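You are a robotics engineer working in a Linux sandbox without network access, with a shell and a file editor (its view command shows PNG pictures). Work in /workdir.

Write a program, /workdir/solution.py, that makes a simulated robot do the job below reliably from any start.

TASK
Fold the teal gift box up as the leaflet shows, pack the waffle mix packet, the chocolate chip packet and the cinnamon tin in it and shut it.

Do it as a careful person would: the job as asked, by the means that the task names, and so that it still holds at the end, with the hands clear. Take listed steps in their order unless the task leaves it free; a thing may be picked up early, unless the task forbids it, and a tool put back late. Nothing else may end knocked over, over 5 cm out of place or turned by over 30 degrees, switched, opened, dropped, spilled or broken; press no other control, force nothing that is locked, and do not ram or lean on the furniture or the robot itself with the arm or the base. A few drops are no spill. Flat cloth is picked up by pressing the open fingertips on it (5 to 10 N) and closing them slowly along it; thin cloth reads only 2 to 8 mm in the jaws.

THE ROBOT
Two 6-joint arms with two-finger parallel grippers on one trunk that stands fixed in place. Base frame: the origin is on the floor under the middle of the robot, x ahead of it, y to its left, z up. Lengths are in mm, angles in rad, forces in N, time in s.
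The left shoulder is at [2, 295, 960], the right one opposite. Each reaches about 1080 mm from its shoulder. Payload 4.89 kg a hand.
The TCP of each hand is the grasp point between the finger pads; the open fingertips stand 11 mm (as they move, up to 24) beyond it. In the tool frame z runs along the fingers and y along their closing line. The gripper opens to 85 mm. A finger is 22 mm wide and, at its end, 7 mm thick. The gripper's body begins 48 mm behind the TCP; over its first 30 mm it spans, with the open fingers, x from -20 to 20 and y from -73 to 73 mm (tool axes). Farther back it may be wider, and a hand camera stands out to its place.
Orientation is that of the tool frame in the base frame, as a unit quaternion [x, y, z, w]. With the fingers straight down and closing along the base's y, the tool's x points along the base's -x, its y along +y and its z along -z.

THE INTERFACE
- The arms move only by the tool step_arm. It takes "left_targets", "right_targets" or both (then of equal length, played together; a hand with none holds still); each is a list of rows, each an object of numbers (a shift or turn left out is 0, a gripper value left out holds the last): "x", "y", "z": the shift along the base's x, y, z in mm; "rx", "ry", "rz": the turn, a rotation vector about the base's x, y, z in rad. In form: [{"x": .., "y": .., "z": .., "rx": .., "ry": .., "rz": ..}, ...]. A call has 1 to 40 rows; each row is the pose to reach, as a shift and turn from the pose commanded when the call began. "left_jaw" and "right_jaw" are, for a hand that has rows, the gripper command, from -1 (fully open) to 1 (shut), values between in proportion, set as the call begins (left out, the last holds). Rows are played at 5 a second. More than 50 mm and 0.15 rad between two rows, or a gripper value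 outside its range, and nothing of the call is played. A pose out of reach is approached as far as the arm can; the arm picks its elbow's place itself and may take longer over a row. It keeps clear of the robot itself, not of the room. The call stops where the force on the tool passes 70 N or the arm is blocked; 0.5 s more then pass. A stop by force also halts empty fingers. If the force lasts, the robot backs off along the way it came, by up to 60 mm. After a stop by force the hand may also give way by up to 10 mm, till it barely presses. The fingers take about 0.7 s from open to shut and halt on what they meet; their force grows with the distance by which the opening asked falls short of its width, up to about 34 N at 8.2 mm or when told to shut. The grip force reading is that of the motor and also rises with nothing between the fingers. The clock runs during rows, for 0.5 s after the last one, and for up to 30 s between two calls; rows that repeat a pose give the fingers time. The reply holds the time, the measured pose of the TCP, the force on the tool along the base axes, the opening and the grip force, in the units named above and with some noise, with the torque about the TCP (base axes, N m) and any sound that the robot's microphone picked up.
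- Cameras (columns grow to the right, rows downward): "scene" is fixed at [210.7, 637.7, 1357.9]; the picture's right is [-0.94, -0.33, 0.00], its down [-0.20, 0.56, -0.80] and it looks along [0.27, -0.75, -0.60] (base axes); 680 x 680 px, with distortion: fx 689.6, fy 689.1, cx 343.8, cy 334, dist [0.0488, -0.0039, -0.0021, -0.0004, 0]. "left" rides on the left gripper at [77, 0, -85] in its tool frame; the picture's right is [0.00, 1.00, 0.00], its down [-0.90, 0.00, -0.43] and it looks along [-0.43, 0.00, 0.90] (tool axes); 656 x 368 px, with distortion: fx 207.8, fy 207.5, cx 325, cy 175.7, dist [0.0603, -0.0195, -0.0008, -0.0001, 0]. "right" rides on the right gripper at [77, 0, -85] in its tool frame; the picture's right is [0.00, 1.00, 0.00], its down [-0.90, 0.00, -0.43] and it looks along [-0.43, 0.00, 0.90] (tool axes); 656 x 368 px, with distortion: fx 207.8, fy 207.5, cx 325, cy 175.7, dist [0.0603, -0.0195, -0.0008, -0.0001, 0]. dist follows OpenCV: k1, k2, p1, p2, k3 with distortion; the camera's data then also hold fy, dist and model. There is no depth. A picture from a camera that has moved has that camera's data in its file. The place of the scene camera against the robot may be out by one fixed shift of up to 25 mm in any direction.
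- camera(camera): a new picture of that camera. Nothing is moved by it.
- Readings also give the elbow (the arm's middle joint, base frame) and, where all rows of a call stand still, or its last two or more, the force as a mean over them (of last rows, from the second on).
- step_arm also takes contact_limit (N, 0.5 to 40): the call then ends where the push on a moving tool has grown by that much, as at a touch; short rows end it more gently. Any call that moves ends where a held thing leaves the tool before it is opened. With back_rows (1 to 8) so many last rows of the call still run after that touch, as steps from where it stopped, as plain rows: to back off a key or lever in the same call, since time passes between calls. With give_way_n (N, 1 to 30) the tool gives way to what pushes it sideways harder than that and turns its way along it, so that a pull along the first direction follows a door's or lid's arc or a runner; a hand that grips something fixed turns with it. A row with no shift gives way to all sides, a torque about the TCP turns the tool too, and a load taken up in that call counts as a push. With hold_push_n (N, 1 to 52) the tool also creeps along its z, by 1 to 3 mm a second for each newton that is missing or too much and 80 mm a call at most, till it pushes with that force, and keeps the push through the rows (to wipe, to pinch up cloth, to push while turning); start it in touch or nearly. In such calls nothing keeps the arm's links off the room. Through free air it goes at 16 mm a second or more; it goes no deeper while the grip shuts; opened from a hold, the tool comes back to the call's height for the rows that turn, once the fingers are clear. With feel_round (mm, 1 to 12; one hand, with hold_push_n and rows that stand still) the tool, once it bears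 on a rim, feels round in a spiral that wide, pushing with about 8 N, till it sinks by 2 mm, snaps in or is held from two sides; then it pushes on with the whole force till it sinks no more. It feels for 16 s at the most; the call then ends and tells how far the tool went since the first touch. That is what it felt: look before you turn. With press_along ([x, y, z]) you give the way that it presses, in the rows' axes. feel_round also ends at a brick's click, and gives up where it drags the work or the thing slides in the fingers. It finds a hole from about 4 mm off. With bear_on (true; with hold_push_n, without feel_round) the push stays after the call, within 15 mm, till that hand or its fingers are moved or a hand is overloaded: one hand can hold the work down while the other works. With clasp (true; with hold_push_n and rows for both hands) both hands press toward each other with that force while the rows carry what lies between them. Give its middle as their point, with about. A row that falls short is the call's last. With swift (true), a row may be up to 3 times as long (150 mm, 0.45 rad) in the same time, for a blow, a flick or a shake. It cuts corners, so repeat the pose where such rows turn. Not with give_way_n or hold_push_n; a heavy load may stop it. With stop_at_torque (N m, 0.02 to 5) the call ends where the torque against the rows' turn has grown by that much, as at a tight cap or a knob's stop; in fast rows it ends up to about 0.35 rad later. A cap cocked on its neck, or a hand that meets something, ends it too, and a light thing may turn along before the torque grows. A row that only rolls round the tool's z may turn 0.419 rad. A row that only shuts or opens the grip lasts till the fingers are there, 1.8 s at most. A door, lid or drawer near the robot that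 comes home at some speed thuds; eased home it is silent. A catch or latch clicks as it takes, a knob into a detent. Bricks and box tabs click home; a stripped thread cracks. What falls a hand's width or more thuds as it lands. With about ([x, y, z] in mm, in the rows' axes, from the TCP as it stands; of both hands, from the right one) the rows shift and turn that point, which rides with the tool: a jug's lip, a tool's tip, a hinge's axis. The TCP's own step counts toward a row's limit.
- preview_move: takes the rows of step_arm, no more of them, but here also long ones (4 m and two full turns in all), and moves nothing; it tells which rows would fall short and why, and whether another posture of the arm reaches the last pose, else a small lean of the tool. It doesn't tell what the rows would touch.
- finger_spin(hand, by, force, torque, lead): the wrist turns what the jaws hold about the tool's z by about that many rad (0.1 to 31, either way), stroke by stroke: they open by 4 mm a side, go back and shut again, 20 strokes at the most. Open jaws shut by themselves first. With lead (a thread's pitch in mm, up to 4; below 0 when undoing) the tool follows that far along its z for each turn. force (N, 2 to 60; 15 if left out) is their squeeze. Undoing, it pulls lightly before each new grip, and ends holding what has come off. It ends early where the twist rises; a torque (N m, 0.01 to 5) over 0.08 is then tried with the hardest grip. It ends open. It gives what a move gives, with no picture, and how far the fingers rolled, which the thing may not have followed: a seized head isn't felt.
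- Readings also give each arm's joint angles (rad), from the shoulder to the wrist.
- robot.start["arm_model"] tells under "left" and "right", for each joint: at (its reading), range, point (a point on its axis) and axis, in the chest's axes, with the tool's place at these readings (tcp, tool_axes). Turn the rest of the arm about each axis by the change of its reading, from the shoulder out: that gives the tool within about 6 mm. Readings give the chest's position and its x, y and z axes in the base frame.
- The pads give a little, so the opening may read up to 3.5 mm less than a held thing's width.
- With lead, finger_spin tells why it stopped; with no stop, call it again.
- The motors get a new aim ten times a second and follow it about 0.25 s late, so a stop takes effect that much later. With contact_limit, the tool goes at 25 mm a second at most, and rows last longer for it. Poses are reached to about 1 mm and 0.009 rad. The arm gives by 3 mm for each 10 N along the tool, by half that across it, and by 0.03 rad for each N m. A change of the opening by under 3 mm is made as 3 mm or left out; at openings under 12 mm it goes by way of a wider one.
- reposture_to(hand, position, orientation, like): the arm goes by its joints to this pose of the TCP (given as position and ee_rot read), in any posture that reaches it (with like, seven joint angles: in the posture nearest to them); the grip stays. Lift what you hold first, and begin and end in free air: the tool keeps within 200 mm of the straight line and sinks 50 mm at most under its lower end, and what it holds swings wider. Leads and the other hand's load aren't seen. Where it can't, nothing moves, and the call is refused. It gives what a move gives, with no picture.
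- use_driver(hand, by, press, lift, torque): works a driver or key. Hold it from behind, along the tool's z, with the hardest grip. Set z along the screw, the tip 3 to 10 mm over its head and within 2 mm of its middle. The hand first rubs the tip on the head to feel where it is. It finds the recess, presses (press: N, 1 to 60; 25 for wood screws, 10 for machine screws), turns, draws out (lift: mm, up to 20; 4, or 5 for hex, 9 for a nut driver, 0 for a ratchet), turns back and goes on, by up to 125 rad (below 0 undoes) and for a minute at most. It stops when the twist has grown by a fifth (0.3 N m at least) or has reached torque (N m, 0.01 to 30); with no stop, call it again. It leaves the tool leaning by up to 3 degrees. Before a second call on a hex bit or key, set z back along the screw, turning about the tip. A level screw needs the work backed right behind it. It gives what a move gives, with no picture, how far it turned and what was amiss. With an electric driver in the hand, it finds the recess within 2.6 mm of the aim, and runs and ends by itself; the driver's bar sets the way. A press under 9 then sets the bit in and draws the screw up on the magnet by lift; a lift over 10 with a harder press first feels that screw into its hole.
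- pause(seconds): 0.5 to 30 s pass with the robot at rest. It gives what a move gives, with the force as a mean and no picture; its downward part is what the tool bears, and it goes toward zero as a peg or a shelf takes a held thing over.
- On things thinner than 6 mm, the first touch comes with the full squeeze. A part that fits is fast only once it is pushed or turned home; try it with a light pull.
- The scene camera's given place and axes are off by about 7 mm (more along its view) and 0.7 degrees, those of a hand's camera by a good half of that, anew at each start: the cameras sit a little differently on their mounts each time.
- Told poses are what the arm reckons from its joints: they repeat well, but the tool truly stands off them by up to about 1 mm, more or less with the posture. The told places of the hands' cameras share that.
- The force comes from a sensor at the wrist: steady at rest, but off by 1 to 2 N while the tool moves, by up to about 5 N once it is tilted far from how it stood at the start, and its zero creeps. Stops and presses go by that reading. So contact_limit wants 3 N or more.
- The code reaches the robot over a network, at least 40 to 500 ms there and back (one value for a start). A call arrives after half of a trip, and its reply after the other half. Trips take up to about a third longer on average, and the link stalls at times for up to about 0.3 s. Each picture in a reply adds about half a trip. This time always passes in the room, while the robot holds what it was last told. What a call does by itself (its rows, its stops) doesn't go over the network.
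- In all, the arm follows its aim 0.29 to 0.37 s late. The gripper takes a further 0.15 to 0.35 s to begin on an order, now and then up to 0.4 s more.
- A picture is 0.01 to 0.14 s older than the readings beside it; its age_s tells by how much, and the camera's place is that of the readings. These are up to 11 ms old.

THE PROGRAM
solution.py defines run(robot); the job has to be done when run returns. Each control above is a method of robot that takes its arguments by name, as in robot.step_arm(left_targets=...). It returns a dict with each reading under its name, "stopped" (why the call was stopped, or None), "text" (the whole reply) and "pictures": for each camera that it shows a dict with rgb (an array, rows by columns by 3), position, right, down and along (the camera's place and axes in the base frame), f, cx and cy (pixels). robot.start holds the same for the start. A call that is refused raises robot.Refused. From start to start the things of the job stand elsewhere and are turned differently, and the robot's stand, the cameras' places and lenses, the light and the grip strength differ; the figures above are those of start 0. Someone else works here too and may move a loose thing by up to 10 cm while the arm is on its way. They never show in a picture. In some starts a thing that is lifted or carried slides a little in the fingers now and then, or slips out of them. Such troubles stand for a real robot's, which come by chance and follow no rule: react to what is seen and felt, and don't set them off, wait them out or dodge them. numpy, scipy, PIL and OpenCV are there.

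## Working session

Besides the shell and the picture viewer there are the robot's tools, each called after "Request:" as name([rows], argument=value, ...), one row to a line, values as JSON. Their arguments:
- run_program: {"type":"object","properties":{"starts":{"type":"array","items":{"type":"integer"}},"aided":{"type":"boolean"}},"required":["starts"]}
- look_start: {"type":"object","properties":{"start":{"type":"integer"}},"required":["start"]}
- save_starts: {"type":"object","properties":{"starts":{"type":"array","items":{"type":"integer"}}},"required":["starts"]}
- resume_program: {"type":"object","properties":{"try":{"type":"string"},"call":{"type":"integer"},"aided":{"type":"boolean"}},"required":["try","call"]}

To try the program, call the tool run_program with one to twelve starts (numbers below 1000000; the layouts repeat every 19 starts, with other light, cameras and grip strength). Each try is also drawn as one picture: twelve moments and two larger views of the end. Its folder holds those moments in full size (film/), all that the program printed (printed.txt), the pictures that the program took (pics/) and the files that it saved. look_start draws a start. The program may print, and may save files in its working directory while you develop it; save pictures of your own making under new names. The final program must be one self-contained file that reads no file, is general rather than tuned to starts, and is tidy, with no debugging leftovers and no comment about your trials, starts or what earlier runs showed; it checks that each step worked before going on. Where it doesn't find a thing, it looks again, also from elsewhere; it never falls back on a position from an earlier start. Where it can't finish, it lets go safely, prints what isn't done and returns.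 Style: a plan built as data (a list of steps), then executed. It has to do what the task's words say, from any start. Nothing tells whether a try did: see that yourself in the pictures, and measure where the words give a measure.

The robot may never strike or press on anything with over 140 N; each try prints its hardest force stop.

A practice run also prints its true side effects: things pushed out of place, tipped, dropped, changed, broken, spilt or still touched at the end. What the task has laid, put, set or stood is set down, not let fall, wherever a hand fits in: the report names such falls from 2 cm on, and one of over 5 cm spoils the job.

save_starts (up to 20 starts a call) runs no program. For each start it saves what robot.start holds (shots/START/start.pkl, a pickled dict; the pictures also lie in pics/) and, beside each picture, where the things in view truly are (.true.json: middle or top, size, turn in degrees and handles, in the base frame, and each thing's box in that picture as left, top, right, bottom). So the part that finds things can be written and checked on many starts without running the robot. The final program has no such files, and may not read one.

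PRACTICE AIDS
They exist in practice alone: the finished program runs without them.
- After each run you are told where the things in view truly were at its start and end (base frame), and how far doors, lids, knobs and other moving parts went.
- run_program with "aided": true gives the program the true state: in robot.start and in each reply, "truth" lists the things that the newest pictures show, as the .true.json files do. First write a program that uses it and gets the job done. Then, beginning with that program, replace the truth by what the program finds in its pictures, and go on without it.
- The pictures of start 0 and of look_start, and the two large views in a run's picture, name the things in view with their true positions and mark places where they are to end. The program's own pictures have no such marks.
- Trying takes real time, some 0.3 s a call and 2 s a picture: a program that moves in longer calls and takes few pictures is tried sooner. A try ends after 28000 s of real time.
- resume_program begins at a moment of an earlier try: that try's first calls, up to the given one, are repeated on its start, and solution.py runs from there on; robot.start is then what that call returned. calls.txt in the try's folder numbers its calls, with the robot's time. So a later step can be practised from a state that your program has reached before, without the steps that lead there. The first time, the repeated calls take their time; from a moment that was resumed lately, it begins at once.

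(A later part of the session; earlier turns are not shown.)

```bash
cd /workdir; cat dev/st_037.py dev/xlib.py
```

```text
OPEN=(0,0,11)
def opn(gap): return 1-gap/42.5
def tipz(gap): return 11+np.sqrt(57.5**2-(37-(85-gap)/2)**2)-44
def mirR(R,s): M=np.diag([1.,s,1]); return M@R@M
def hand(s): return 'left' if s>0 else 'right'
def hold(x,h,u,v,R,gap=85,n=35,high=120,z=6):
    off=(0,0,tipz(gap))
    x.touch(h,u,v,R,off,z=z,jaw=opn(gap),high=high)
    x.rows({h:[x.cmd[h]]*4},hold_push_n=n,bear_on=True,press_along=[0,0,-1])
def unhold(x,h,up=110):
    x.sync(h); x.shift(h,0,0,up,jaw=-1)
def lift(x,h,B,hinge,L,V,RR,amax=48,N=6,high=130,keep=True):
    """edge lies toward -x of B; closed finger's outer face"""
    E=np.append(RR.T[:2,0]*7,24); T=lambda u,z:x.tip(*(B@A(u,V,z)),B@Ry(1)@RR,E); at=lambda:B.T@x.tiploc(h,E)
    u=-hinge-L
    x.go(h,T(u-6,high),T(u-6,26),T(u-6,11),T(u-6,5),jaw=1)
    x.go(h,T(u-6,-5),contact_limit=3,step=1.5); z0=at()[2]; f0=B.T@x.Fl(h)
    x.go(h,T(u+7,z0),contact_limit=4,step=1.2); e=at()[0]; u0=e+1.5
    for k in range(8):
        x.rows({h:[T(u0,z0)]*3}); f=f0-B.T@x.mF(h)
        if f[0]>N-1: break
        u0+=min(1.7,(N-f[0])/3+.3)
    q=at()
    x.rows({h:[T(u0+L*(1-np.cos(t)),z0+L*np.sin(t)) for t in np.radians(np.linspace(0,amax,int(amax/3)+1))[1:]]},**(dict(hold_push_n=N,press_along=list(x.B@B[:,0])) if keep else {}))
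    print(f'  edge {e-u:.1f} cmd {u0-u:.1f} meas {q[0]-u:.1f} z0 {z0:.1f} {q[2]:.1f} k {k}',f,'end',f0-B.T@x.Fl(h),at()-A(q[0]+L*(1-np.cos(np.radians(amax))),V,z0+L*np.sin(np.radians(amax))))
    return q[0]-u
class Paddle:
    """inner face of an open finger, pushing toward +x of B"""
    def __init__(s,x,h,B,RR,gap=85):
        s.x,s.h,s.B,s.RR=x,h,B,RR; s.E=np.append(RR.T[:2,0]*-gap/2,tipz(gap))
    def T(s,u,v,z,lean=0,side=0): return s.x.tip(*(s.B@A(u,v,z)),s.B@Rx(side)@Ry(-lean)@s.RR,s.E)
    def arc(s,hinge,V,a,r,lean,side=0):
        t=np.radians(a); return s.T(-hinge-r*np.cos(t)-np.sin(t),V,1+r*np.sin(t)-np.cos(t),lean,side)
def front(x,over=146,chk=lambda *t:0):
    hold(x,'left',22,35,DOWN,gap=85,n=40,high=150)
    V=-50; R=Rz(90)@DOWN; h='right'
    lift(x,h,np.eye(3),55.7,58.3,V,R,high=150); chk('lift',('right',))
    k=Paddle(x,h,np.eye(3),R)
    x.shift(h,-20,0,25); x.go(h,k.T(-135,V,45,25),k.T(-125,V,8,25),jaw=-1); chk('free',('right',))
    def P(a): return k.arc(55.7,V,a,np.interp(a,[10,40],[50,45]),np.interp(a,[60,130],[25,5]),np.interp(a,[30,90],[0,25]))
    x.rows({h:[P(a) for a in np.linspace(8,90,14)]}); chk('90',('right',))
    x.rows({h:[P(a) for a in np.linspace(90,25,8)]}); chk('free',('right',))
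    x.rows({h:[P(a) for a in np.linspace(25,over,20)]}); chk('over')
    x.rows({h:[P(a) for a in np.linspace(over,60,10)]}); chk('free',('right',))
def mkchk(x,cams=('scene','right','left')):
    def chk(t,cams=cams):
        got={}; F=[x.Fl(h) for h in('left','right')]
        for c in cams: x.cam(c); got.update(x.fresh)
        b=x.box()
        print(f'[{x.ncall()}] {t}:',b[0],b[1]+90,b[2],' '.join(f"{''.join(w[0] for w in n.split())}={q['now']:.0f}" for n,q in sorted(got.items()) if abs(q.get('now',0))>.6),'| F',*F)
    return chk
def ori(a=0,c=0,roll=0): return Rx(-c)@Ry(a)@Rz(roll)@DOWN
def about(x,pose,pt,Rl):
    Rw=x.B@Rl@x.B.T; c=x.W(*pt); return (c+Rw@(pose[0]-c),Rw@pose[1])
def face(R,d,gap):
    """tool offset of the inner-face tip of the finger that lies toward d"""
    return A(0,np.sign(R[:,1]@A(*d))*gap/2,tipz(gap))
def grip_front(x,s,V=40):
    h=hand(s); R=ori(0,0,-90*s)
    x.go(h,x.tip(-60,s*V,130,R),x.tip(-60,s*V,70,R),jaw=opn(50))
    x.go(h,x.tip(-58,s*V,35,R),x.tip(-55.7,s*V,24,R),step=20)
    x.jaw(h,1)
def lidpt(b,l,d,n=0):
    b,a=np.radians(b),np.radians(b+l)
    return A(55.7+58.2*np.cos(b)+d*np.cos(a)+n*np.sin(a),.9+58.2*np.sin(b)+d*np.sin(a)-n*np.cos(a))
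def lidpose(x,b,l,V,roll,d=97):
    u,z=lidpt(b,l,d); return x.tip(u,V,z,ori(90-b-l,0,roll))
def back(x,chk,V=-50):
    h='right'
    x.go(h,x.tip(0,-200,200,ori(0,0,90)),x.tip(270,-120,130,ori(30,0,90)))
    unhold(x,'left',110)
    grip_front(x,1)
    p0=x.cmd['left']; T=lambda t:about(x,p0,(0,137.5,3.3),Rx(-t))
    x.rows({'left':[T(t) for t in(3,6,9,12,14)]})
    R=ori(30,0,90); ax=A(.5,.866)
    def P(u,z,gap=85): return x.tip(u,V,z,R,face(R,(1,0,0),gap))
    x.go(h,P(292,50),P(284,8),step=20,jaw=-1); x.go(h,P(257,8),step=10); chk('under',(h,'scene'))
    x.rows({'left':[T(t) for t in(10,6,3,0)]})
    E=lambda a,w:P(*(lidpt(.3*a,.7*a,162,1)-w*ax))
    x.rows({h:[E(a,np.interp(a,[15,60],[38,48])) for a in np.linspace(15,57,12)]}); chk('up',(h,'scene'))
    p,R=lidpose(x,16,44,V,90,d=92); n=x.B@A(.866,0,-.5)
    for g,back in((50,8),(20,4),(8,0)):
        x.rows({h:[(p-n*g/2-R[:,2]*back,R)]*2},right_jaw=opn(g))
    chk('narrow',(h,'scene'))
    x.rows({h:[(p,R)]*4},right_jaw=1); chk('gripped',(h,'scene'))
    x.jaw('left',opn(50)); x.shift('left',0,0,90)
    hold(x,'left',0,178,ori(0,10,-90),gap=70,n=30); chk('held')
    x.rows({h:[lidpose(x,b,np.interp(b,[16,50,90],[44,10,0]),V,90,d=91) for b in np.linspace(16,90,14)]}); chk('b 90')
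    x.rows({h:[x.cmd[h]]*4},hold_push_n=6); d=x.tiploc(h)[2]-59.1; print('d',d,x.Fl(h))
    L=lambda b:np.interp(b,[90,110,146],[0,-15,-28])
    for b0,b1 in((90,120),(120,146),(146,86)):
        x.rows({h:[lidpose(x,b,L(b),V,90,d=d-1.5) for b in np.linspace(b0,b1,8)]}); chk(f'b {b1}')
    return d
def ear(x,s,e,b,chk,over=165,rho=35):
    """s side (+1 left), e end (-1 front, +1 back), b wall angle"""
    h=hand(s)
    def P(g,back=0,up=0):
        bb=np.radians(b); w=A(e*np.cos(bb),0,np.sin(bb)); n=A(-e*np.sin(bb),0,np.cos(bb)); out=A(0,s,0)
        t=np.radians(g); d=np.cos(t)*out+np.sin(t)*n; o=-np.cos(t)*n+np.sin(t)*out
        R=ori(e*np.interp(g,[0,25,80,130],[16,2,-20,-24] if e>0 else [8,2,-8,-14]),s*np.interp(g,[70,130],[38,15] if e>0 else [18,12]),-90*s)
        reach=9*abs(o@R[:,0])+8*abs(o@R[:,1]); hz=(11 if e>0 else 16)+10*max(0,np.sin(t))
        p=A(e*55.7,s*88.5,1)+rho*d+(reach+1+back)*o+hz*w; p[2]=hz
        return x.tip(*(p-up*R[:,2]),R)
    x.go(h,P(-10,12,100),P(-10,12),jaw=1)
    o=x.rows({h:[P(g) for g in np.linspace(-10,over,18)]}); chk('ear over',(h,'scene')); assert not o['stopped']
    x.rows({h:[P(g) for g in np.linspace(over,70,9)]+[P(70,4,k) for k in(35,70,110)]}); chk('ear free',(h,'scene'))
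def wallpose(x,s,b,V=50,r=24):
    t=np.radians(b); return x.tip(-55.7-r*np.cos(t),s*V,r*np.sin(t),ori(b-90,s*0,-90*s))
def grip_front(x,s,V=50,b=90):
    h=hand(s); p,R=wallpose(x,s,b,V)
    x.go(h,(p+x.B@A(-5,0,110),R),(p+x.B@A(-5,0,45),R),jaw=opn(50))
    x.go(h,(p+x.B@A(-3,0,10),R),(p,R),step=20)
    x.jaw(h,1)
def ungrip(x,h,up=110): x.jaw(h,opn(40)); x.shift(h,0,0,up)
def press_ears(x,s,chk):
    h=hand(s); R=ori(0,0,-90*s); T=lambda z,g:x.tip(0,s*89,z,R,(0,0,tipz(g)))
    x.go(h,x.tip(-25,s*89,110,R),T(70,76),jaw=opn(76))
    x.go(h,T(55,76),contact_limit=3,step=1.5); print('  z',x.tiploc(h,(0,0,tipz(76))))
    for g,z in((62,58),(48,55.5),(36,52.5),(26,50)):
        x.rows({h:[T(z,g)]*3},**{h+'_jaw':opn(g)}); chk(f'ears {g}',(h,'scene'))
    x.rows({h:[x.cmd[h]]*4},hold_push_n=15,bear_on=True,press_along=[0,0,-1]); print('  z',x.tiploc(h,(0,0,tipz(26)))); chk('pressed')
def side(x,s,chk,tilt=11,first=True):
    """the other hand holds the box; t is measured inward from the side hinge"""
    h,o=hand(s),hand(-s); p0=x.cmd[o]; T=lambda t:about(x,p0,(0,-s*90.8,0),Rx(s*t))
    def P(t,z,c,gap=0,f=0):
        R=ori(0,s*c); return x.tip(0,s*(90.8-t),z,R,face(R,(0,-s*f,0),gap) if f else (0,0,24))
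    x.go(h,P(-140,110,45),P(-135,12,45),jaw=1)
    x.rows({o:[T(t) for t in np.linspace(0,tilt,4)]})
    x.go(h,P(-104,9,45),P(-102,24,45),step=12)
    x.rows({o:[T(t) for t in np.linspace(tilt,0,4)]})
    arc=lambda a:P(*np.interp(a,[13,25,45,65,85],[104,98,87,79,77])*A(-np.cos(np.radians(a)),np.sin(np.radians(a))),45)
    x.rows({h:[arc(a) for a in np.linspace(13,83,14)]})
    if first:
        x.rows({h:[arc(a) for a in np.linspace(83,25,7)]+[P(-100,25,45)]}); chk('creased',(h,'scene'))
        ungrip(x,o,70); press_ears(x,-s,chk)
        x.rows({h:[arc(a) for a in np.linspace(20,83,12)]})
    chk('up',(h,'scene'))
    for t,z,c,g in((-5,64,45,22),(-3,48,45,48),(-2,36,32,50),(-2,25,18,42),(-2,17,8,26),(-1.5,15,0,12)):
        q=P(t,z,c,g,-1); x.rows({h:x.line(x.cmd[h],q,step=8)+[q]},**{h+'_jaw':opn(g)}); chk(f'gap {g}',(h,'scene'))
    x.rows({h:[P(2.4,15,0)]*4},**{h+'_jaw':1}); chk('pinch')
def press_home(x,s,chk,release=None):
    h=hand(s); x.go(h,x.tip(10,s*89,22,ori(-15)),x.tip(28,s*89,26,ori(-43))); x.jaw(h,opn(5))
    if release: release()
    o=x.go(h,x.tip(28,s*89,11,ori(-43)),step=1.5,contact_limit=9); n=o['text'].count('click'); print(x.tiploc(h),x.Fl(h))
    for k in range(14):
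        if n>=2 or x.Fl(h)[2]>55: break
        o=x.shift(h,0,0,-1.6); n+=o['text'].count('click')
    print('clicks',n,k,x.tiploc(h),x.Fl(h)); chk('home')
    x.shift(h,0,0,6); x.jaw(h,opn(40)); x.go(h,x.tip(10,s*89,30,ori(-15)),x.tip(-10,s*89,25,ori(0)))
def side(x,s,chk,tilt=11,first=True):
    h,o=hand(s),hand(-s); p0=x.cmd[o]; T=lambda t:about(x,p0,(0,-s*90.8,0),Rx(s*t))
    def P(t,z,c,gap=0,f=0):
        R=ori(0,s*c); return x.tip(0,s*(90.8-t),z,R,face(R,(0,-s*f,0),gap) if f else (0,0,24))
    x.go(h,P(-140,110,45),P(-135,12,45),jaw=1)
    x.rows({o:[T(t) for t in np.linspace(0,tilt,4)]})
    x.go(h,P(-104,9,45),P(-102,24,45),step=12)
    x.rows({o:[T(t) for t in np.linspace(tilt,0,4)]})
    arc=lambda a:P(*np.interp(a,[13,25,45,65,85],[104,98,87,79,77])*A(-np.cos(np.radians(a)),np.sin(np.radians(a))),45)
    x.rows({h:[arc(a) for a in np.linspace(13,83,14)]})
    if first:
        x.rows({h:[arc(a) for a in np.linspace(83,25,7)]+[P(-100,25,45)]}); chk('creased',(h,'scene'))
        ungrip(x,o,70); press_ears(x,-s,chk)
        x.rows({h:[arc(a) for a in np.linspace(20,83,12)]})
    chk('up',(h,'scene'))
    for t,z,c,g in((-5,64,45,22),(-3,48,45,48),(-2,36,32,50),(-2,25,18,42),(-2,17,8,26),(-3,15,0,13)):
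        q=P(t,z,c,g,-1); x.rows({h:x.line(x.cmd[h],q,step=8)+[q]},**{h+'_jaw':opn(g)}); chk(f'gap {g}',(h,'scene'))
    press_home(x,s,chk,(lambda:unhold(x,o,30)) if first else None)
def carry(x,h,o,yaw):
    p,R=x.cmd[h]; loc=x.B.T@(p-x.o); Rl=x.B.T@R; x.o=A(*o,740); x.B=Rz(yaw); q=x.o+x.B@loc
    x.go(h,p+A(0,0,3),(q+A(0,0,3),x.B@Rl),(q,x.B@Rl),step=15)
BW=88.7
def dirv(a): a=np.radians(a); return A(np.cos(a),0,np.sin(a))
HINGE=A(55.7,0,.9)+58.2*dirv(BW)
def top_grip(x,s,chk,V=45,l0=-4):
    h=hand(s); R=ori(0,0,-90*s); u0=(HINGE+130*dirv(BW+l0))[0]; u=HINGE[0]
    x.go(h,x.tip(u0,s*V,250,R),x.tip(u0,s*V,160,R),jaw=-1)
    x.jaw(h,opn(13)); x.go(h,x.tip(u,s*V,156,R))
    x.go(h,x.tip(u,s*V,140,R),contact_limit=3,step=1.5); d=x.tiploc(h)[2]-HINGE[2]
    x.jaw(h,1); x.rows({h:[x.cmd[h]]*4},hold_push_n=15,bear_on=True); print('d',d,x.tiploc(h),x.Fl(h)); chk('top',(h,'scene'))
    return d
def wing(x,s,chk,over=178,r=33):
    h=hand(s)
    def P(w,back=0):
        t=np.radians(w); d=A(-np.sin(t),s*np.cos(t),0); o=A(np.cos(t),s*np.sin(t),0)
        R=Rz(-s*np.interp(w,[0,170],[25,-35]))@ori(0,s*50)
        reach=11*abs(o@R[:,0])+7*abs(o@R[:,1])+.9
        return x.tip(*(HINGE+A(0,s*82.4,70)+r*d+(reach+back)*o),R)
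    p,R=P(-5,12); x.go(h,(p+x.B@A(0,s*60,60),R),(p+x.B@A(0,s*45,0),R),(p,R),jaw=1)
    x.rows({h:[P(w) for w in np.linspace(-5,90,9)]}); chk('w 90',(h,'scene'))
    x.rows({h:[P(w) for w in np.linspace(90,165,8)]}); chk('w 165',(h,'scene'))
    for k in (172,178,183,188):
        x.rows({h:[P(k)]*2}); chk(f'w {k}',(h,'scene'))
        if abs(x.Fl(h)[0])>6: break
    p,R=P(80,6); x.rows({h:[P(w) for w in np.linspace(170,80,9)]+[(p+x.B@A(0,s*35,0),R),(p+x.B@A(0,s*70,20),R)]}); chk('w free',(h,'scene'))
def hold_top(x,s,n=15):
    h=hand(s); R=ori(0,s*20,-90*s)
    x.go(h,x.tip(-15,s*125,110,R),x.tip(-15,s*96,72,R),jaw=1)
    x.go(h,x.tip(-15,s*96,50,R),contact_limit=3,step=1.5)
    x.rows({h:[x.cmd[h]]*4},hold_push_n=n,bear_on=True,press_along=[0,0,-1]); print('top',x.tiploc(h))
def tuck(x,s,chk,d,V=45,over=112,lb=-28):
    h=hand(s); x.sync(h); x.jaw(h,opn(13))
    def P(l,t,r=8,dz=0): return x.tip(*(HINGE+109.7*dirv(BW+l)+r*dirv(BW+l+t)+A(0,s*V,dz)),ori(90-BW-l-t,0,-90*s))
    x.go(h,P(1.3,0)); x.jaw(h,1)
    for a,b in((0,.5),(.5,1)):
        x.rows({h:[P(1.3+(lb-1.3)*f,over*f) for f in np.linspace(a,b,8)]}); chk('twist')
    x.rows({h:[P(lb+(-12-lb)*f,over+(58-over)*f) for f in np.linspace(0,1,8)]})
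    x.jaw(h,opn(35)); x.go(h,P(-12,58,75)); chk('tuck free')
def shut(x,s,chk,V=30,gap=60):
    h=hand(s); ty=A(0,s*V,0)
    def one(l,d,lean,f,g=gap,back=0):
        R=ori(lean,0,-90*s); n=dirv(BW+l-90); Y=R[:,1]*np.sign(R[0,1])*f
        out=max(0,-7*(Y@n))
        return x.tip(*(HINGE+d*dirv(BW+l)+(1+back+out)*n+ty),R,face(R,(f,0,0),g))
    def vee(l,t,b,g=gap):
        c=np.cos(np.radians(t)); a=-b*c+np.sqrt(g*g-b*b*(1-c*c)); C=HINGE+109.7*dirv(BW+l)
        pa=C-a*dirv(BW+l)+dirv(BW+l-90); pb=C+b*dirv(BW+l+t)+dirv(BW+l+t-90)
        lean=np.degrees(np.arctan2(pb[2]-pa[2],pa[0]-pb[0])); R=ori(lean,0,-90*s)
        return x.tip(*((pa+pb)/2+ty),R,(0,0,tipz(g)))
    p,R=one(-25,88,35,-1); x.go(h,x.tip(20,s*V,270,ori(0,0,-90*s)),(p+A(0,0,110),R),(p,R),jaw=opn(gap)); chk('behind',(h,'scene'))
    x.rows({h:[one(l,88,35,-1) for l in np.linspace(-25,25,7)]}); chk('l 25',(h,'scene'))
    x.rows({h:[one(l,88,35,-1) for l in np.linspace(25,54,7)]}); chk('l 54')
    x.go(h,one(54,88,37,1),step=15); chk('slid',(h,'scene'))
    x.go(h,vee(54,50,45)); 
    for t0,t1 in((50,80),(80,109)):
        x.rows({h:[vee(54,t,np.interp(t,[50,109],[45,32])) for t in np.linspace(t0,t1,6)]}); chk(f'tau {t1}')
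    x.rows({h:[vee(l,109,32) for l in np.linspace(54,69,5)]}); chk('in')
    x.rows({h:[one(69,75,0,1,85)]*3},**{h+'_jaw':-1}); chk('opened',(h,'scene'))
    x.rows({h:[one(l,np.interp(l,[69,80],[75,95]),0,1,85) for l in np.linspace(69,87,7)]}); chk('down',(h,'scene'))
    x.go(h,one(98,95,0,1,85),contact_limit=8,step=1.5); chk('pressed')
    x.shift(h,0,0,90); chk('free')
import numpy as np, cv2, pickle, time
from scipy.spatial.transform import Rotation as Rot
np.set_printoptions(precision=1,suppress=True,linewidth=200)
def A(*a): return np.array(a,float)
def Rz(a): return Rot.from_euler('z',a,degrees=True).as_matrix()
def Ry(a): return Rot.from_euler('y',a,degrees=True).as_matrix()
def Rx(a): return Rot.from_euler('x',a,degrees=True).as_matrix()
DOWN=np.diag([-1.,1,-1])
class X:
    def __init__(s,robot):
        s.r=robot; s.last=robot.start; s.cmd={}; s.th={}
        for h in('left','right'): s.sync(h)
        s.take(robot.start); s.n=0; s.m=0
    def take(s,o):
        if 'left_position' in o: s.last=o
        t=o.get('truth')
        if t:
            if isinstance(t,dict): t=t.get('things',t)
            s.fresh={x['name'].replace('teal gift box ',''):x for x in t}
            s.th.update(s.fresh)
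    def pose(s,h): return np.array(s.last[h+'_position'],float),Rot.from_quat(s.last[h+'_ee_rot']).as_matrix()
    def F(s,h): return np.array(s.last[h+'_ft_force'],float)
    def sync(s,h):
        p,R=s.pose(h); f=R.T@s.F(h); s.cmd[h]=(p-R@(f*A(.15,.15,.3))*(np.linalg.norm(f)>4)*(not s.last.get('stopped')),R)
    def rows(s,paths,**kw):
        n=max(len(v) for v in paths.values())
        for i0 in range(0,n,40):
            a={}
            for h,P in paths.items():
                p0,R0=s.cmd[h]; P=list(P)+[P[-1]]*(n-len(P)); rr=[]
                for p,R in P[i0:i0+40]:
                    d=p-p0; w=Rot.from_matrix(R@R0.T).as_rotvec()
                    rr.append(dict(x=float(d[0]),y=float(d[1]),z=float(d[2]),rx=float(w[0]),ry=float(w[1]),rz=float(w[2])))
                a[h+'_targets']=rr; s.cmd[h]=P[i0:i0+40][-1]
            o=s.r.step_arm(**a,**kw); s.take(o); s.n+=1
            extra=[l for l in o['text'].split('\n') if not l.startswith(('clock','left_','right_','chest','left joints','right joints','stops so far'))]
            extra=[('touch' if 'changed by as much' in l else l) for l in extra]
            if extra and extra!=['touch']: print('  #',s.ncall(),' | '.join(extra)[:220])
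            if o['stopped'] or 'hold_push_n' in kw or 'give_way_n' in kw:
                for h in paths: s.sync(h)
            else:
                for h in paths:
                    e=s.pose(h)[0]-s.cmd[h][0]
                    if np.linalg.norm(s.F(h))<3 and np.linalg.norm(e)>1.6: print('  resync',h,s.ncall(),e); s.sync(h)
            if o['stopped']: return o
        return o
    def line(s,a,b,step=40,rot=.13):
        w=Rot.from_matrix(b[1]@a[1].T).as_rotvec()
        n=int(max(1,np.ceil(np.linalg.norm(b[0]-a[0])/step),np.ceil(np.linalg.norm(w)/rot)))
        return [(a[0]+(b[0]-a[0])*k/n,Rot.from_rotvec(w*k/n).as_matrix()@a[1]) for k in range(1,n+1)]
    def via(s,h,*pts,step=40):
        c=s.cmd[h]; P=[]
        for q in pts:
            if not isinstance(q,tuple): q=(q,c[1])
            P+=s.line(c,q,step); c=q
        return P
    def go(s,h,*pts,step=40,jaw=None,**kw):
        if jaw is not None: kw[h+'_jaw']=jaw
        P=s.via(h,*pts,step=step); o=s.rows({h:P},**kw)
        if o['stopped'] and 'left the tool' in o['text']: o=s.rows({h:s.via(h,P[-1],step=step)},**kw)
        return o
    def jaw(s,h,j,n=1): return s.rows({h:[s.cmd[h]]*n},**{h+'_jaw':j})
    def cam(s,c,name=None):
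        o=s.r.camera(camera=c); s.m+=1; s.take(o); p=o['pictures'][c]
        if name: pickle.dump(dict(p,truth=o.get('truth'),readings={k:v for k,v in s.last.items() if k not in('pictures',)}),open(name+'.pkl','wb'))
        return p
    def angles(s): return ' '.join(f"{''.join(w[0] for w in n.split())}={t['now']:.0f}" for n,t in sorted(s.fresh.items()) if 'now' in t)
    def frame(s):
        b=s.th['teal gift box']; s.o=A(b['centre'][0],b['centre'][1],740); s.B=Rz(b['yaw']+90)
    def W(s,u,v,z): return s.o+s.B@A(u,v,z)
    def loc(s,h): return s.B.T@(s.pose(h)[0]-s.o)
    def Fl(s,h): return s.B.T@s.F(h)
    def say(s,t,h=None):
        print(f"[{s.n}] t={s.last['clock']:.1f} {t}",*( [h,s.loc(h),'F',s.Fl(h),'gap',s.last[h+'_finger_gap']] if h else []))
    def tip(s,u,v,z,R,off=(0,0,24)):
        R=s.B@R; return (s.W(u,v,z)-R@A(*off),R)
    def tiploc(s,h,off=(0,0,24)):
        p,R=s.pose(h); return s.B.T@(p+R@A(*off)-s.o)
    def rest(s,t=0.5): s.m+=1; s.take(s.r.pause(seconds=t))
    def ncall(s): return s.n+s.m
    def mF(s,h): return s.B.T@np.array(s.last.get(h+'_mean force',s.last[h+'_ft_force']))
    def shift(s,h,*d,**kw): return s.go(h,s.cmd[h][0]+s.B@A(*d),**kw)
    def box(s):
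        b=s.th['teal gift box']; return s.B.T@(A(*b['centre'])-s.o),b['yaw'],b.get('tilt')
    def touch(s,h,u,v,R,off=(0,0,24),z=6,jaw=None,high=80):
        s.go(h,s.tip(u,v,high,R,off),s.tip(u,v,z+20,R,off),s.tip(u,v,z+6,R,off),s.tip(u,v,z,R,off),jaw=jaw)
        s.go(h,s.tip(u,v,-6,R,off),contact_limit=3,step=1.5)
        return s.tiploc(h,off)[2]
    def bear(s,h,n=25,rows=4):
        return s.rows({h:[s.cmd[h]]*rows},hold_push_n=n,bear_on=True)
    def ang(s,*names,cams=('scene','right','left')):
        got={}
        for c in cams:
            s.cam(c); got.update({n:s.fresh[n]['now'] for n in names if n in s.fresh})
            if len(got)==len(names): break
        return [got.get(n) for n in names]
    def edge_lift(s,h,B,hinge,L,V,amax=40,N=8,high=200,RR=None,half=7,log=None):
        """B: rotation about z; flap lies toward -x of B, hinge at x=-hinge"""
        if RR is None: RR=B@Rz(90)@DOWN
        def T(u,z): p=B@A(u,V,z); return s.tip(*p,RR)
        u=-hinge-L-half
        p=B@A(u-6,V,0)
        z0=s.touch(h,p[0],p[1],RR,jaw=1,high=high)
        s.go(h,T(u-6,z0),T(u-3,z0),step=2); s.rest(); f0=(B.T@s.mF(h))[0]
        s.go(h,T(u+8,z0),contact_limit=4,step=1)
        u0=(B.T@s.tiploc(h))[0]+1.5
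        for k in range(6):
            s.rows({h:[T(u0,z0)]*3}); f=f0-(B.T@s.mF(h))[0]
            if f>N-1: break
            u0+=min(2,(N-f)/3+.3)
        s.say(f'edge {u0-u:.1f} z0 {z0:.1f} f {f:.1f} k {k}',h)
        P=[T(u0+L*(1-np.cos(t)),z0+L*np.sin(t)) for t in np.radians(np.linspace(0,amax,int(amax/3)+1))]
        if log:
            for i in range(0,len(P),3): s.rows({h:P[i:i+3]}); print(s.ang(*log,cams=(h,'scene')),s.tiploc(h),s.Fl(h))
        else: s.rows({h:P})
```

```bash
cd /workdir; ls runs | tail -8; for s in 37 35 21; do echo == $s; grep -v "^\[.*saw" runs/040_start$s/log.txt | cut -c1-200 | head -60; done; ls runs/040_start35; cat tmp/mo.py dev/tv.py
```

```text
038_start33
038_start35
038_start36
038_start37
039_start32
040_start21
040_start35
040_start37
== 37
[0] ===== 0 find the box and the items t 0.0 real 0
[27] LOOK survey [508.4 -92.5 -38.3] err [-0.6  1.5 -0.3] n=0 0.00
[27] z 739.8 table 300.0 -264.0 364.0 [445.  20.] [445.  20.] [480.   0.] [ 1.4 -1.6  2.4  0.1 -0.1  0.1] [-1.7  4.3  2.5  0.1  0.  -0.2]
[27] ===== 1 clear the work space t 66.0 real 101
[34] gripped chocolate chip packet right -78 36.0 16.6
[35] carried 36.0 16.2 False
[36] down [  25.7 -315.8    4.8] [0.8 0.5 0.3]
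[47] gripped cinnamon tin right -30 39.6 20.8
[48] carried 39.6 21.1 False
[49] down [ -51.5 -336.7    4.8] [-0.1  0.1  1. ]
[52] ===== 2 lay the flat box ready t 122.7 real 172
[55] LOOK blank [508.3 -93.  -38.2] err [-0.7  1.  -0.2] n=317 1.00
[59] drag [508.3 -93. ] -38.2 -> [445.  20.] 0 [ 5.9  4.4 18.4]
[60]   # right stopped in row 3 (right hand): the held thing left the tool; the commanded pose is now the measured one [48.6  0.4 60.7] F [-0.2  0.1 -0.1]
[63] LOOK blank [464.8   9.3 -20.9] err [-0.2  0.3  0.1] n=284 1.00
[67] drag [464.8   9.3] -20.9 -> [445.  20.] 0 [ 3.6  6.7 18.8]
[68]   # right stopped in row 3 (right hand): the held thing left the tool; the commanded pose is now the measured one [48.1  0.5 69.8] F [-0.2  0.3  0.2]
[71] LOOK blank [457.8  23.5 -16.9] err [-0.2  0.5  0.1] n=315 1.00
[75] drag [457.8  23.5] -16.9 -> [445.  20.] 0 [ 0.9  5.8 18.7]
[76]   # right stopped in row 3 (right hand): the held thing left the tool; the commanded pose is now the measured one [48.6  1.3 61.6] F [-0.3  0.5  0.1]
[79] LOOK blank [456.6  25.8 -16.3] err [-0.4  0.8 -0.3] n=318 1.00
[83] drag [456.6  25.8] -16.3 -> [445.  20.] 0 [ 0.8  6.9 21.5]
[84]   # right stopped in row 3 (right hand): the held thing left the tool; the commanded pose is now the measured one [49.   0.6 61. ] F [-0.5  0.3 -0.2]
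[87] LOOK blank [456.   27.  -16.2] err [-1.   1.  -0.2] n=324 1.00
[91] drag [456.  27.] -16.2 -> [445.  20.] 0 [ 0.4  6.1 19.3]
[92]   # right stopped in row 3 (right hand): the held thing left the tool; the commanded pose is now the measured one [48.7  1.  61.1] F [ 0.2  0.4 -0.1]
[95] LOOK blank [455.7  27.1 -16.1] err [-0.3  0.1 -0.1] n=320 1.00
[99] drag [455.7  27.1] -16.1 -> [445.  20.] 0 [ 0.3  8.5 20.1]
[100]   # right stopped in row 3 (right hand): the held thing left the tool; the commanded pose is now the measured one [49.   0.4 60.6] F [ 0.   0.  -0.6]
[103] LOOK blank [455.5  27.6 -16. ] err [-0.5  0.6  0. ] n=326 1.00
[107] drag [455.5  27.6] -16.0 -> [445.  20.] 0 [-0.3  5.8 19.1]
[108]   # right stopped in row 3 (right hand): the held thing left the tool; the commanded pose is now the measured one [49.1  0.3 70.5] F [0.1 0.3 0.3]
[111] LOOK blank [454.9  28.3 -15.9] err [-1.1  0.3  0.1] n=323 1.00
[115] drag [454.9  28.3] -15.9 -> [445.  20.] 0 [-1.4  4.2 19.3]
[116]   # right stopped in row 3 (right hand): the held thing left the tool; the commanded pose is now the measured one [49.1  1.1 69.5] F [0.3 0.  0.1]
[119] LOOK blank [455.   28.4 -15.8] err [-1.   0.4  0.2] n=327 1.00
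[123] drag [455.   28.4] -15.8 -> [445.  20.] 0 [-2.8  5.6 19.7]
[124]   # right stopped in row 3 (right hand): the held thing left the tool; the commanded pose is now the measured one [48.6  0.5 69.7] F [-0.2 -0.4 -0.1]
[127] LOOK blank [454.9  28.6 -15.7] err [-0.1  0.6  0.3] n=326 1.00
[131] drag [454.9  28.6] -15.7 -> [445.  20.] 0 [-0.9  3.5 19.2]
[131] ===== 3 None t 297.2 real 412
== 35
[0] ===== 0 find the box and the items t 0.0 real 0
[29] LOOK survey [ 546.3 -120.8  104.4] err [0.3 0.2 0.4] n=0 0.00
[29] z 739.8 table 300.0 -364.0 260.0 [445.  20.] [445.  20.] [480. -10.] [ 2.2  0.7 -2.7  0.1 -0.1 -0.1] [-0.4 -3.1 -3.   0.2 -0.1  0.2]
[29] ===== 1 clear the work space t 80.9 real 116
[36] gripped waffle mix packet left -90 43.3 13.5
[37] carried 43.3 14.1 False
[38] down [ 259.5 -312.2    6.5] [-0.5  0.8  0.3]
[41] ===== 2 lay the flat box ready t 100.6 real 145
[45] LOOK blank [ 546.  -121.2  104.4] err [-0.  -0.2  0.4] n=327 1.00
[49] drag [ 546.  -121.2] 104.4 -> [494.1 -78.8] 61.7 [-5.9  1.  16.4]
[50]   # right stopped in row 3 (right hand): the held thing left the tool; the commanded pose is now the measured one [49.2 -1.7 69.4] F [ 0.3 -0.6  0.1]
[53] LOOK blank [516.  -91.3  92.4] err [ 0.  -0.3  0.4] n=325 1.00
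[57] drag [516.  -91.3] 92.4 -> [473.8 -52.5] 50.8 [-5.8  1.  17.1]
[58]   # right stopped in row 3 (right hand): the held thing left the tool; the commanded pose is now the measured one [49.1 -0.3 70.1] F [ 0.2 -0.   0. ]
[61] LOOK blank [500.1 -73.8  85.7] err [ 0.1  0.2 -0.3] n=318 1.00
[65] drag [500.1 -73.8] 85.7 -> [464.4 -38.5] 45.1 [-4.3  0.9 14.4]
[66]   # right stopped in row 3 (right hand): the held thing left the tool; the commanded pose is now the measured one [48.2 -0.2 71.3] F [ 0.2 -0.2  0.5]
[69] LOOK blank [494.  -65.8  82.9] err [ 0.   0.2 -0.1] n=309 1.00
[73] drag [494.  -65.8] 82.9 -> [460.1 -31.2] 41.4 [-2.7  0.7 14.8]
[74]   # right stopped in row 3 (right hand): the held thing left the tool; the commanded pose is now the measured one [48.7  0.  71. ] F [0.4 0.  0. ]
[77] LOOK blank [489.7 -60.4  81. ] err [-0.3 -0.4  0. ] n=314 1.00
[81] drag [489.7 -60.4] 81.0 -> [458.2 -28. ] 40.5 [-4.2  2.4 16.3]
[82]   # right stopped in row 3 (right hand): the held thing left the tool; the commanded pose is now the measured one [49.1 -0.2 69.6] F [0.2 0.2 0. ]
[85] LOOK blank [485.4 -54.   79.3] err [ 0.4 -0.   0.3] n=314 1.00
[89] drag [485.4 -54. ] 79.3 -> [455.1 -22. ] 37.3 [-1.9  0.3 16.2]
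[90]   # right stopped in row 3 (right hand): the held thing left the tool; the commanded pose is now the measured one [49.2 -0.3 69.8] F [ 0.4 -0.2  0. ]
[93] LOOK blank [480.8 -47.4  77.4] err [-0.2 -0.4  0.4] n=318 1.00
[97] drag [480.8 -47.4] 77.4 -> [453.2 -18.5] 36.4 [-2.9  0.  17.2]
[98]   # right stopped in row 3 (right hand): the held thing left the tool; the commanded pose is now the measured one [49.3 -0.1 69.2] F [ 0.2 -0.2 -0.2]
[101] LOOK blank [478.8 -44.1  76.6] err [-0.2 -0.1 -0.4] n=320 1.00
[105] drag [478.8 -44.1] 76.6 -> [452.4 -16.7] 36.1 [-3.5  0.1 17.1]
[106]   # right stopped in row 3 (right hand): the held thing left the tool; the commanded pose is now the measured one [49.  -0.5 70.3] F [0.1 0.2 0.4]
[109] LOOK blank [476.9 -41.1  75.9] err [-0.1 -0.1 -0.1] n=321 1.00
[113] drag [476.9 -41.1] 75.9 -> [449.8 -11.1] 31.3 [-3.7  2.  17.9]
[114]   # right stopped in row 3 (right hand): the held thing left the tool; the commanded pose is now the measured one [48.2 -0.2 69.5] F [ 0.4 -0.1  0.6]
[117] LOOK blank [475.6 -39.   75.4] err [-0.4  0.   0.4] n=323 1.00
[121] drag [475.6 -39. ] 75.4 -> [449.4 -10.1] 31.0 [-3.4 -0.5 17.6]
[121] TROUBLE Traceback (most recent call last):
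  File "solution.py", line 1224, in run
    require(step.done(job), 'the check afterwards failed')
    ~~~~~~~^^^^^^^^^^^^^^^^^^^^^^^^^^^^^^^^^^^^^^^^^^^^^^^
  File "solution.py", line 896, in require
    raise Trouble(otherwise)
<run_path>.Trouble: the check afterwards failed

[122]   # right stopped in row 3 (right hand): the held thing left the tool; the commanded pose is now the measured one [48.9  0.1 69.5] F [ 0.1 -0.   0.2]
[123] ===== 2 lay the flat box ready t 287.5 real 407
[126] LOOK blank [474.6 -36.6  74.9] err [ 0.6  0.4 -0.1] n=323 1.00
[130] drag [474.6 -36.6] 74.9 -> [449.7 -10.7] 32.8 [-1.1 -0.9 15.5]
[131]   # right stopped in row 3 (right hand): the held thing left the tool; the commanded pose is now the measured one [48.8  0.4 70. ] F [0.  0.  0.2]
[134] LOOK blank [473.1 -34.   74.2] err [0.1 0.  0.2] n=326 1.00
[138] drag [473.1 -34. ] 74.2 -> [449.2  -9.4] 32.5 [-2.4  0.3 18.4]
[139]   # right stopped in row 3 (right hand): the held thing left the tool; the commanded pose is now the measured one [49.1 -0.4 69.4] F [-0.2 -0.   0.3]
[142] LOOK blank [471.1 -30.6  73.5] err [ 0.1  0.4 -0.5] n=326 1.00
[146] drag [471.1 -30.6] 73.5 -> [448.4  -7.8] 32.2 [-1.  -1.  16.8]
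[147]   # right stopped in row 3 (right hand): the held thing left the tool; the commanded pose is now the measured one [48.5  0.4 69.3] F [0.  0.  0.2]
[150] LOOK blank [470.3 -28.5  73.1] err [0.3 0.5 0.1] n=327 1.00
[154] drag [470.3 -28.5] 73.1 -> [448.1  -6.8] 32.0 [-1.2 -0.8 18.7]
[155]   # right stopped in row 3 (right hand): the held thing left the tool; the commanded pose is now the measured one [48.9  0.4 69.8] F [ 0.1 -0.3  0.3]
[158] LOOK blank [469.1 -27.4  72.7] err [ 0.1 -0.4 -0.3] n=326 1.00
== 21
[0] ===== 0 find the box and the items t 0.0 real 0
[27] LOOK survey [397.8 -23.3   4.2] err [ 0.8 -0.3  0.2] n=0 0.00
[27] z 740.2 table 252.0 -316.0 312.0 [419.  20.] [389.  20.] [480.   0.] [ 4.7  3.9 -0.6 -0.  -0.4 -0.3] [-0.2 -2.8 -2.2  0.1 -0.2 -0.1]
[27] ===== 1 clear the work space t 71.3 real 103
[35] gripped waffle mix packet left 20 43.6 11.9
[36] carried 43.6 11.0 False
[37] down [223.4 223.1   7.4] [-0.6 -0.2  1.6]
[49] gripped chocolate chip packet right 42 36.0 19.4
[50] carried 36.0 19.5 False
[51] down [166.5 222.1   6.9] [0.4 0.4 0.7]
[54] ===== 2 lay the flat box ready t 139.9 real 186
[57] LOOK blank [398.5 -22.8   4.1] err [1.5 0.2 0.1] n=299 1.00
[61] drag [398.5 -22.8] 4.1 -> [419.  20.] 0 [-6.4  5.4 19.7]
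[62]   # right stopped in row 3 (right hand): the held thing left the tool; the commanded pose is now the measured one [49.5  0.9 60.9] F [ 1.   0.7 -1.2]
[65] LOOK blank [417.3  10.3   0.9] err [ 1.3  0.3 -0.1] n=302 1.00
[65] ===== 3 None t 162.8 real 219
calls.txt
film
film.png
log.txt
pics
printed.txt
solution.py
state0_0.pkl
state1_29.pkl
state2_123.pkl
state2_204.pkl
state2_285.pkl
state2_41.pkl
survey.pkl
import sys,cv2,numpy as np,glob
fs=sys.argv[2:]; n=int(sys.argv[1]); ims=[]
for f in fs:
    im=cv2.imread(f)
    if im.shape[0]>400: im=cv2.resize(im[230:500,180:660],(656,368))
    cv2.putText(im,f.split('/')[1][:3]+' '+f.split('/')[-1][:-4],(5,20),0,.6,(0,255,255),2); ims.append(im)
while len(ims)%n: ims.append(ims[0]*0)
cv2.imwrite('tmp/m.png',np.vstack([np.hstack(ims[i:i+n]) for i in range(0,len(ims),n)]))
"""offline helpers"""
import pickle,sys,json,glob,time
exec(''.join(open(f'dev/{n}.py').read() for n in('p0_geom','p1_vision','p2_scene') if glob.glob(f'dev/{n}.py')))
STS=(19,20,22,25,28,29,31,32,33,35,36,37)
CAM=np.array([[0,1,0],[-.9,0,-.43],[-.43,0,.9]]); CAM=unit(CAM)
def ownballs(p,gap=85):
    Aa=np.array([p[k] for k in('right','down','along')]); R=Aa.T@CAM; t=np.array(p['position'])-R@vec(77,0,-85)
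    b=gripper_balls(gap); return np.column_stack([b[:,:3]@R.T+t,b[:,3]])
def load38(st):
    d=pickle.load(open(f'runs/038_start{st}/data.pkl','rb')); M={'L':np.zeros(6),'R':np.zeros(6)}
    V={n:View(p,M['L' if n[0]=='L' or n=='waf' else 'R'],ownballs(p)) for n,p in d['pics'].items() if n!='S'}
    return V,M,d['truth']
def truebox(T):
    b=T['teal gift box']; P=np.array([T[n]['pivot'] for n in('tuck flap','front wall') if n in T])
    return flat_box(b['centre'][0],b['centre'][1],740.,b['yaw']+90)
def overlay(view,box,s=2,reach=3):
    im=cv2.resize(view.rgb[...,::-1],None,fx=s,fy=s,interpolation=cv2.INTER_CUBIC).clip(0,255).astype(np.uint8)
    g=view.place()[0]+300*view.ray_grid(8)
    for q in view.pixels(g[~view.shows(g)]): cv2.circle(im,tuple(int(c) for c in (q+.5)*s),1,(255,0,255),-1)
    R,t=panel_frames(box); P=np.einsum('nij,nj->ni',R[EDGE_OWNER],EDGE_PLACE)+t[EDGE_OWNER]
    for q in view.pixels(P): cv2.circle(im,tuple(int(c) for c in (q+.5)*s),0,(255,255,255),-1)
    ch,pl,w,planes,_=find_edges(view,box,reach); eye,ax=view.place()
    P=np.einsum('nij,nj->ni',R[EDGE_OWNER[ch]],pl)+t[EDGE_OWNER[ch]]; m=np.einsum('ni,ni->n',(P-eye)@ax.T,planes)
    for q,k,e in zip(view.pixels(P),w,m): cv2.circle(im,tuple(int(c) for c in (q+.5)*s),1,(0,0,255) if abs(e)>1.2 else (0,255,0) if k==1 else (0,255,255),-1)
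    return im
def drawtable(t,b,seen,moved,need):
    g=t.grid; im=np.zeros(t.top.shape+(3,),np.uint8); im[t.top]=(60,60,60); im[t.clear]=(120,170,200); im[need&t.clear]=(90,120,140); im[t.large]=(230,230,230)
    im=np.ascontiguousarray(cv2.resize(im,None,fx=1.4,fy=1.4,interpolation=0))
    def pl(o,c): cv2.polylines(im,[np.round((np.asarray(o)-g.low)[:,::-1]/g.step*1.4).astype(np.int32)],True,c)
    for o in blank_outlines(vec(b['x'],b['y']),b['heading']): pl(o,(120,120,0))
    s=t.stations()
    for o in blank_outlines(s[0],0): pl(o,(0,110,0))
    pl(placed(rectangle(-56,56,-91,91),s[2],0),(255,0,0))
    for it,q in seen.items(): pl(footprint(it,*q[:2]),(0,0,255))
    for it,q in moved.items(): pl(footprint(it,*q[:2]),(255,0,255))
    return np.ascontiguousarray(im[::-1,::-1])
```

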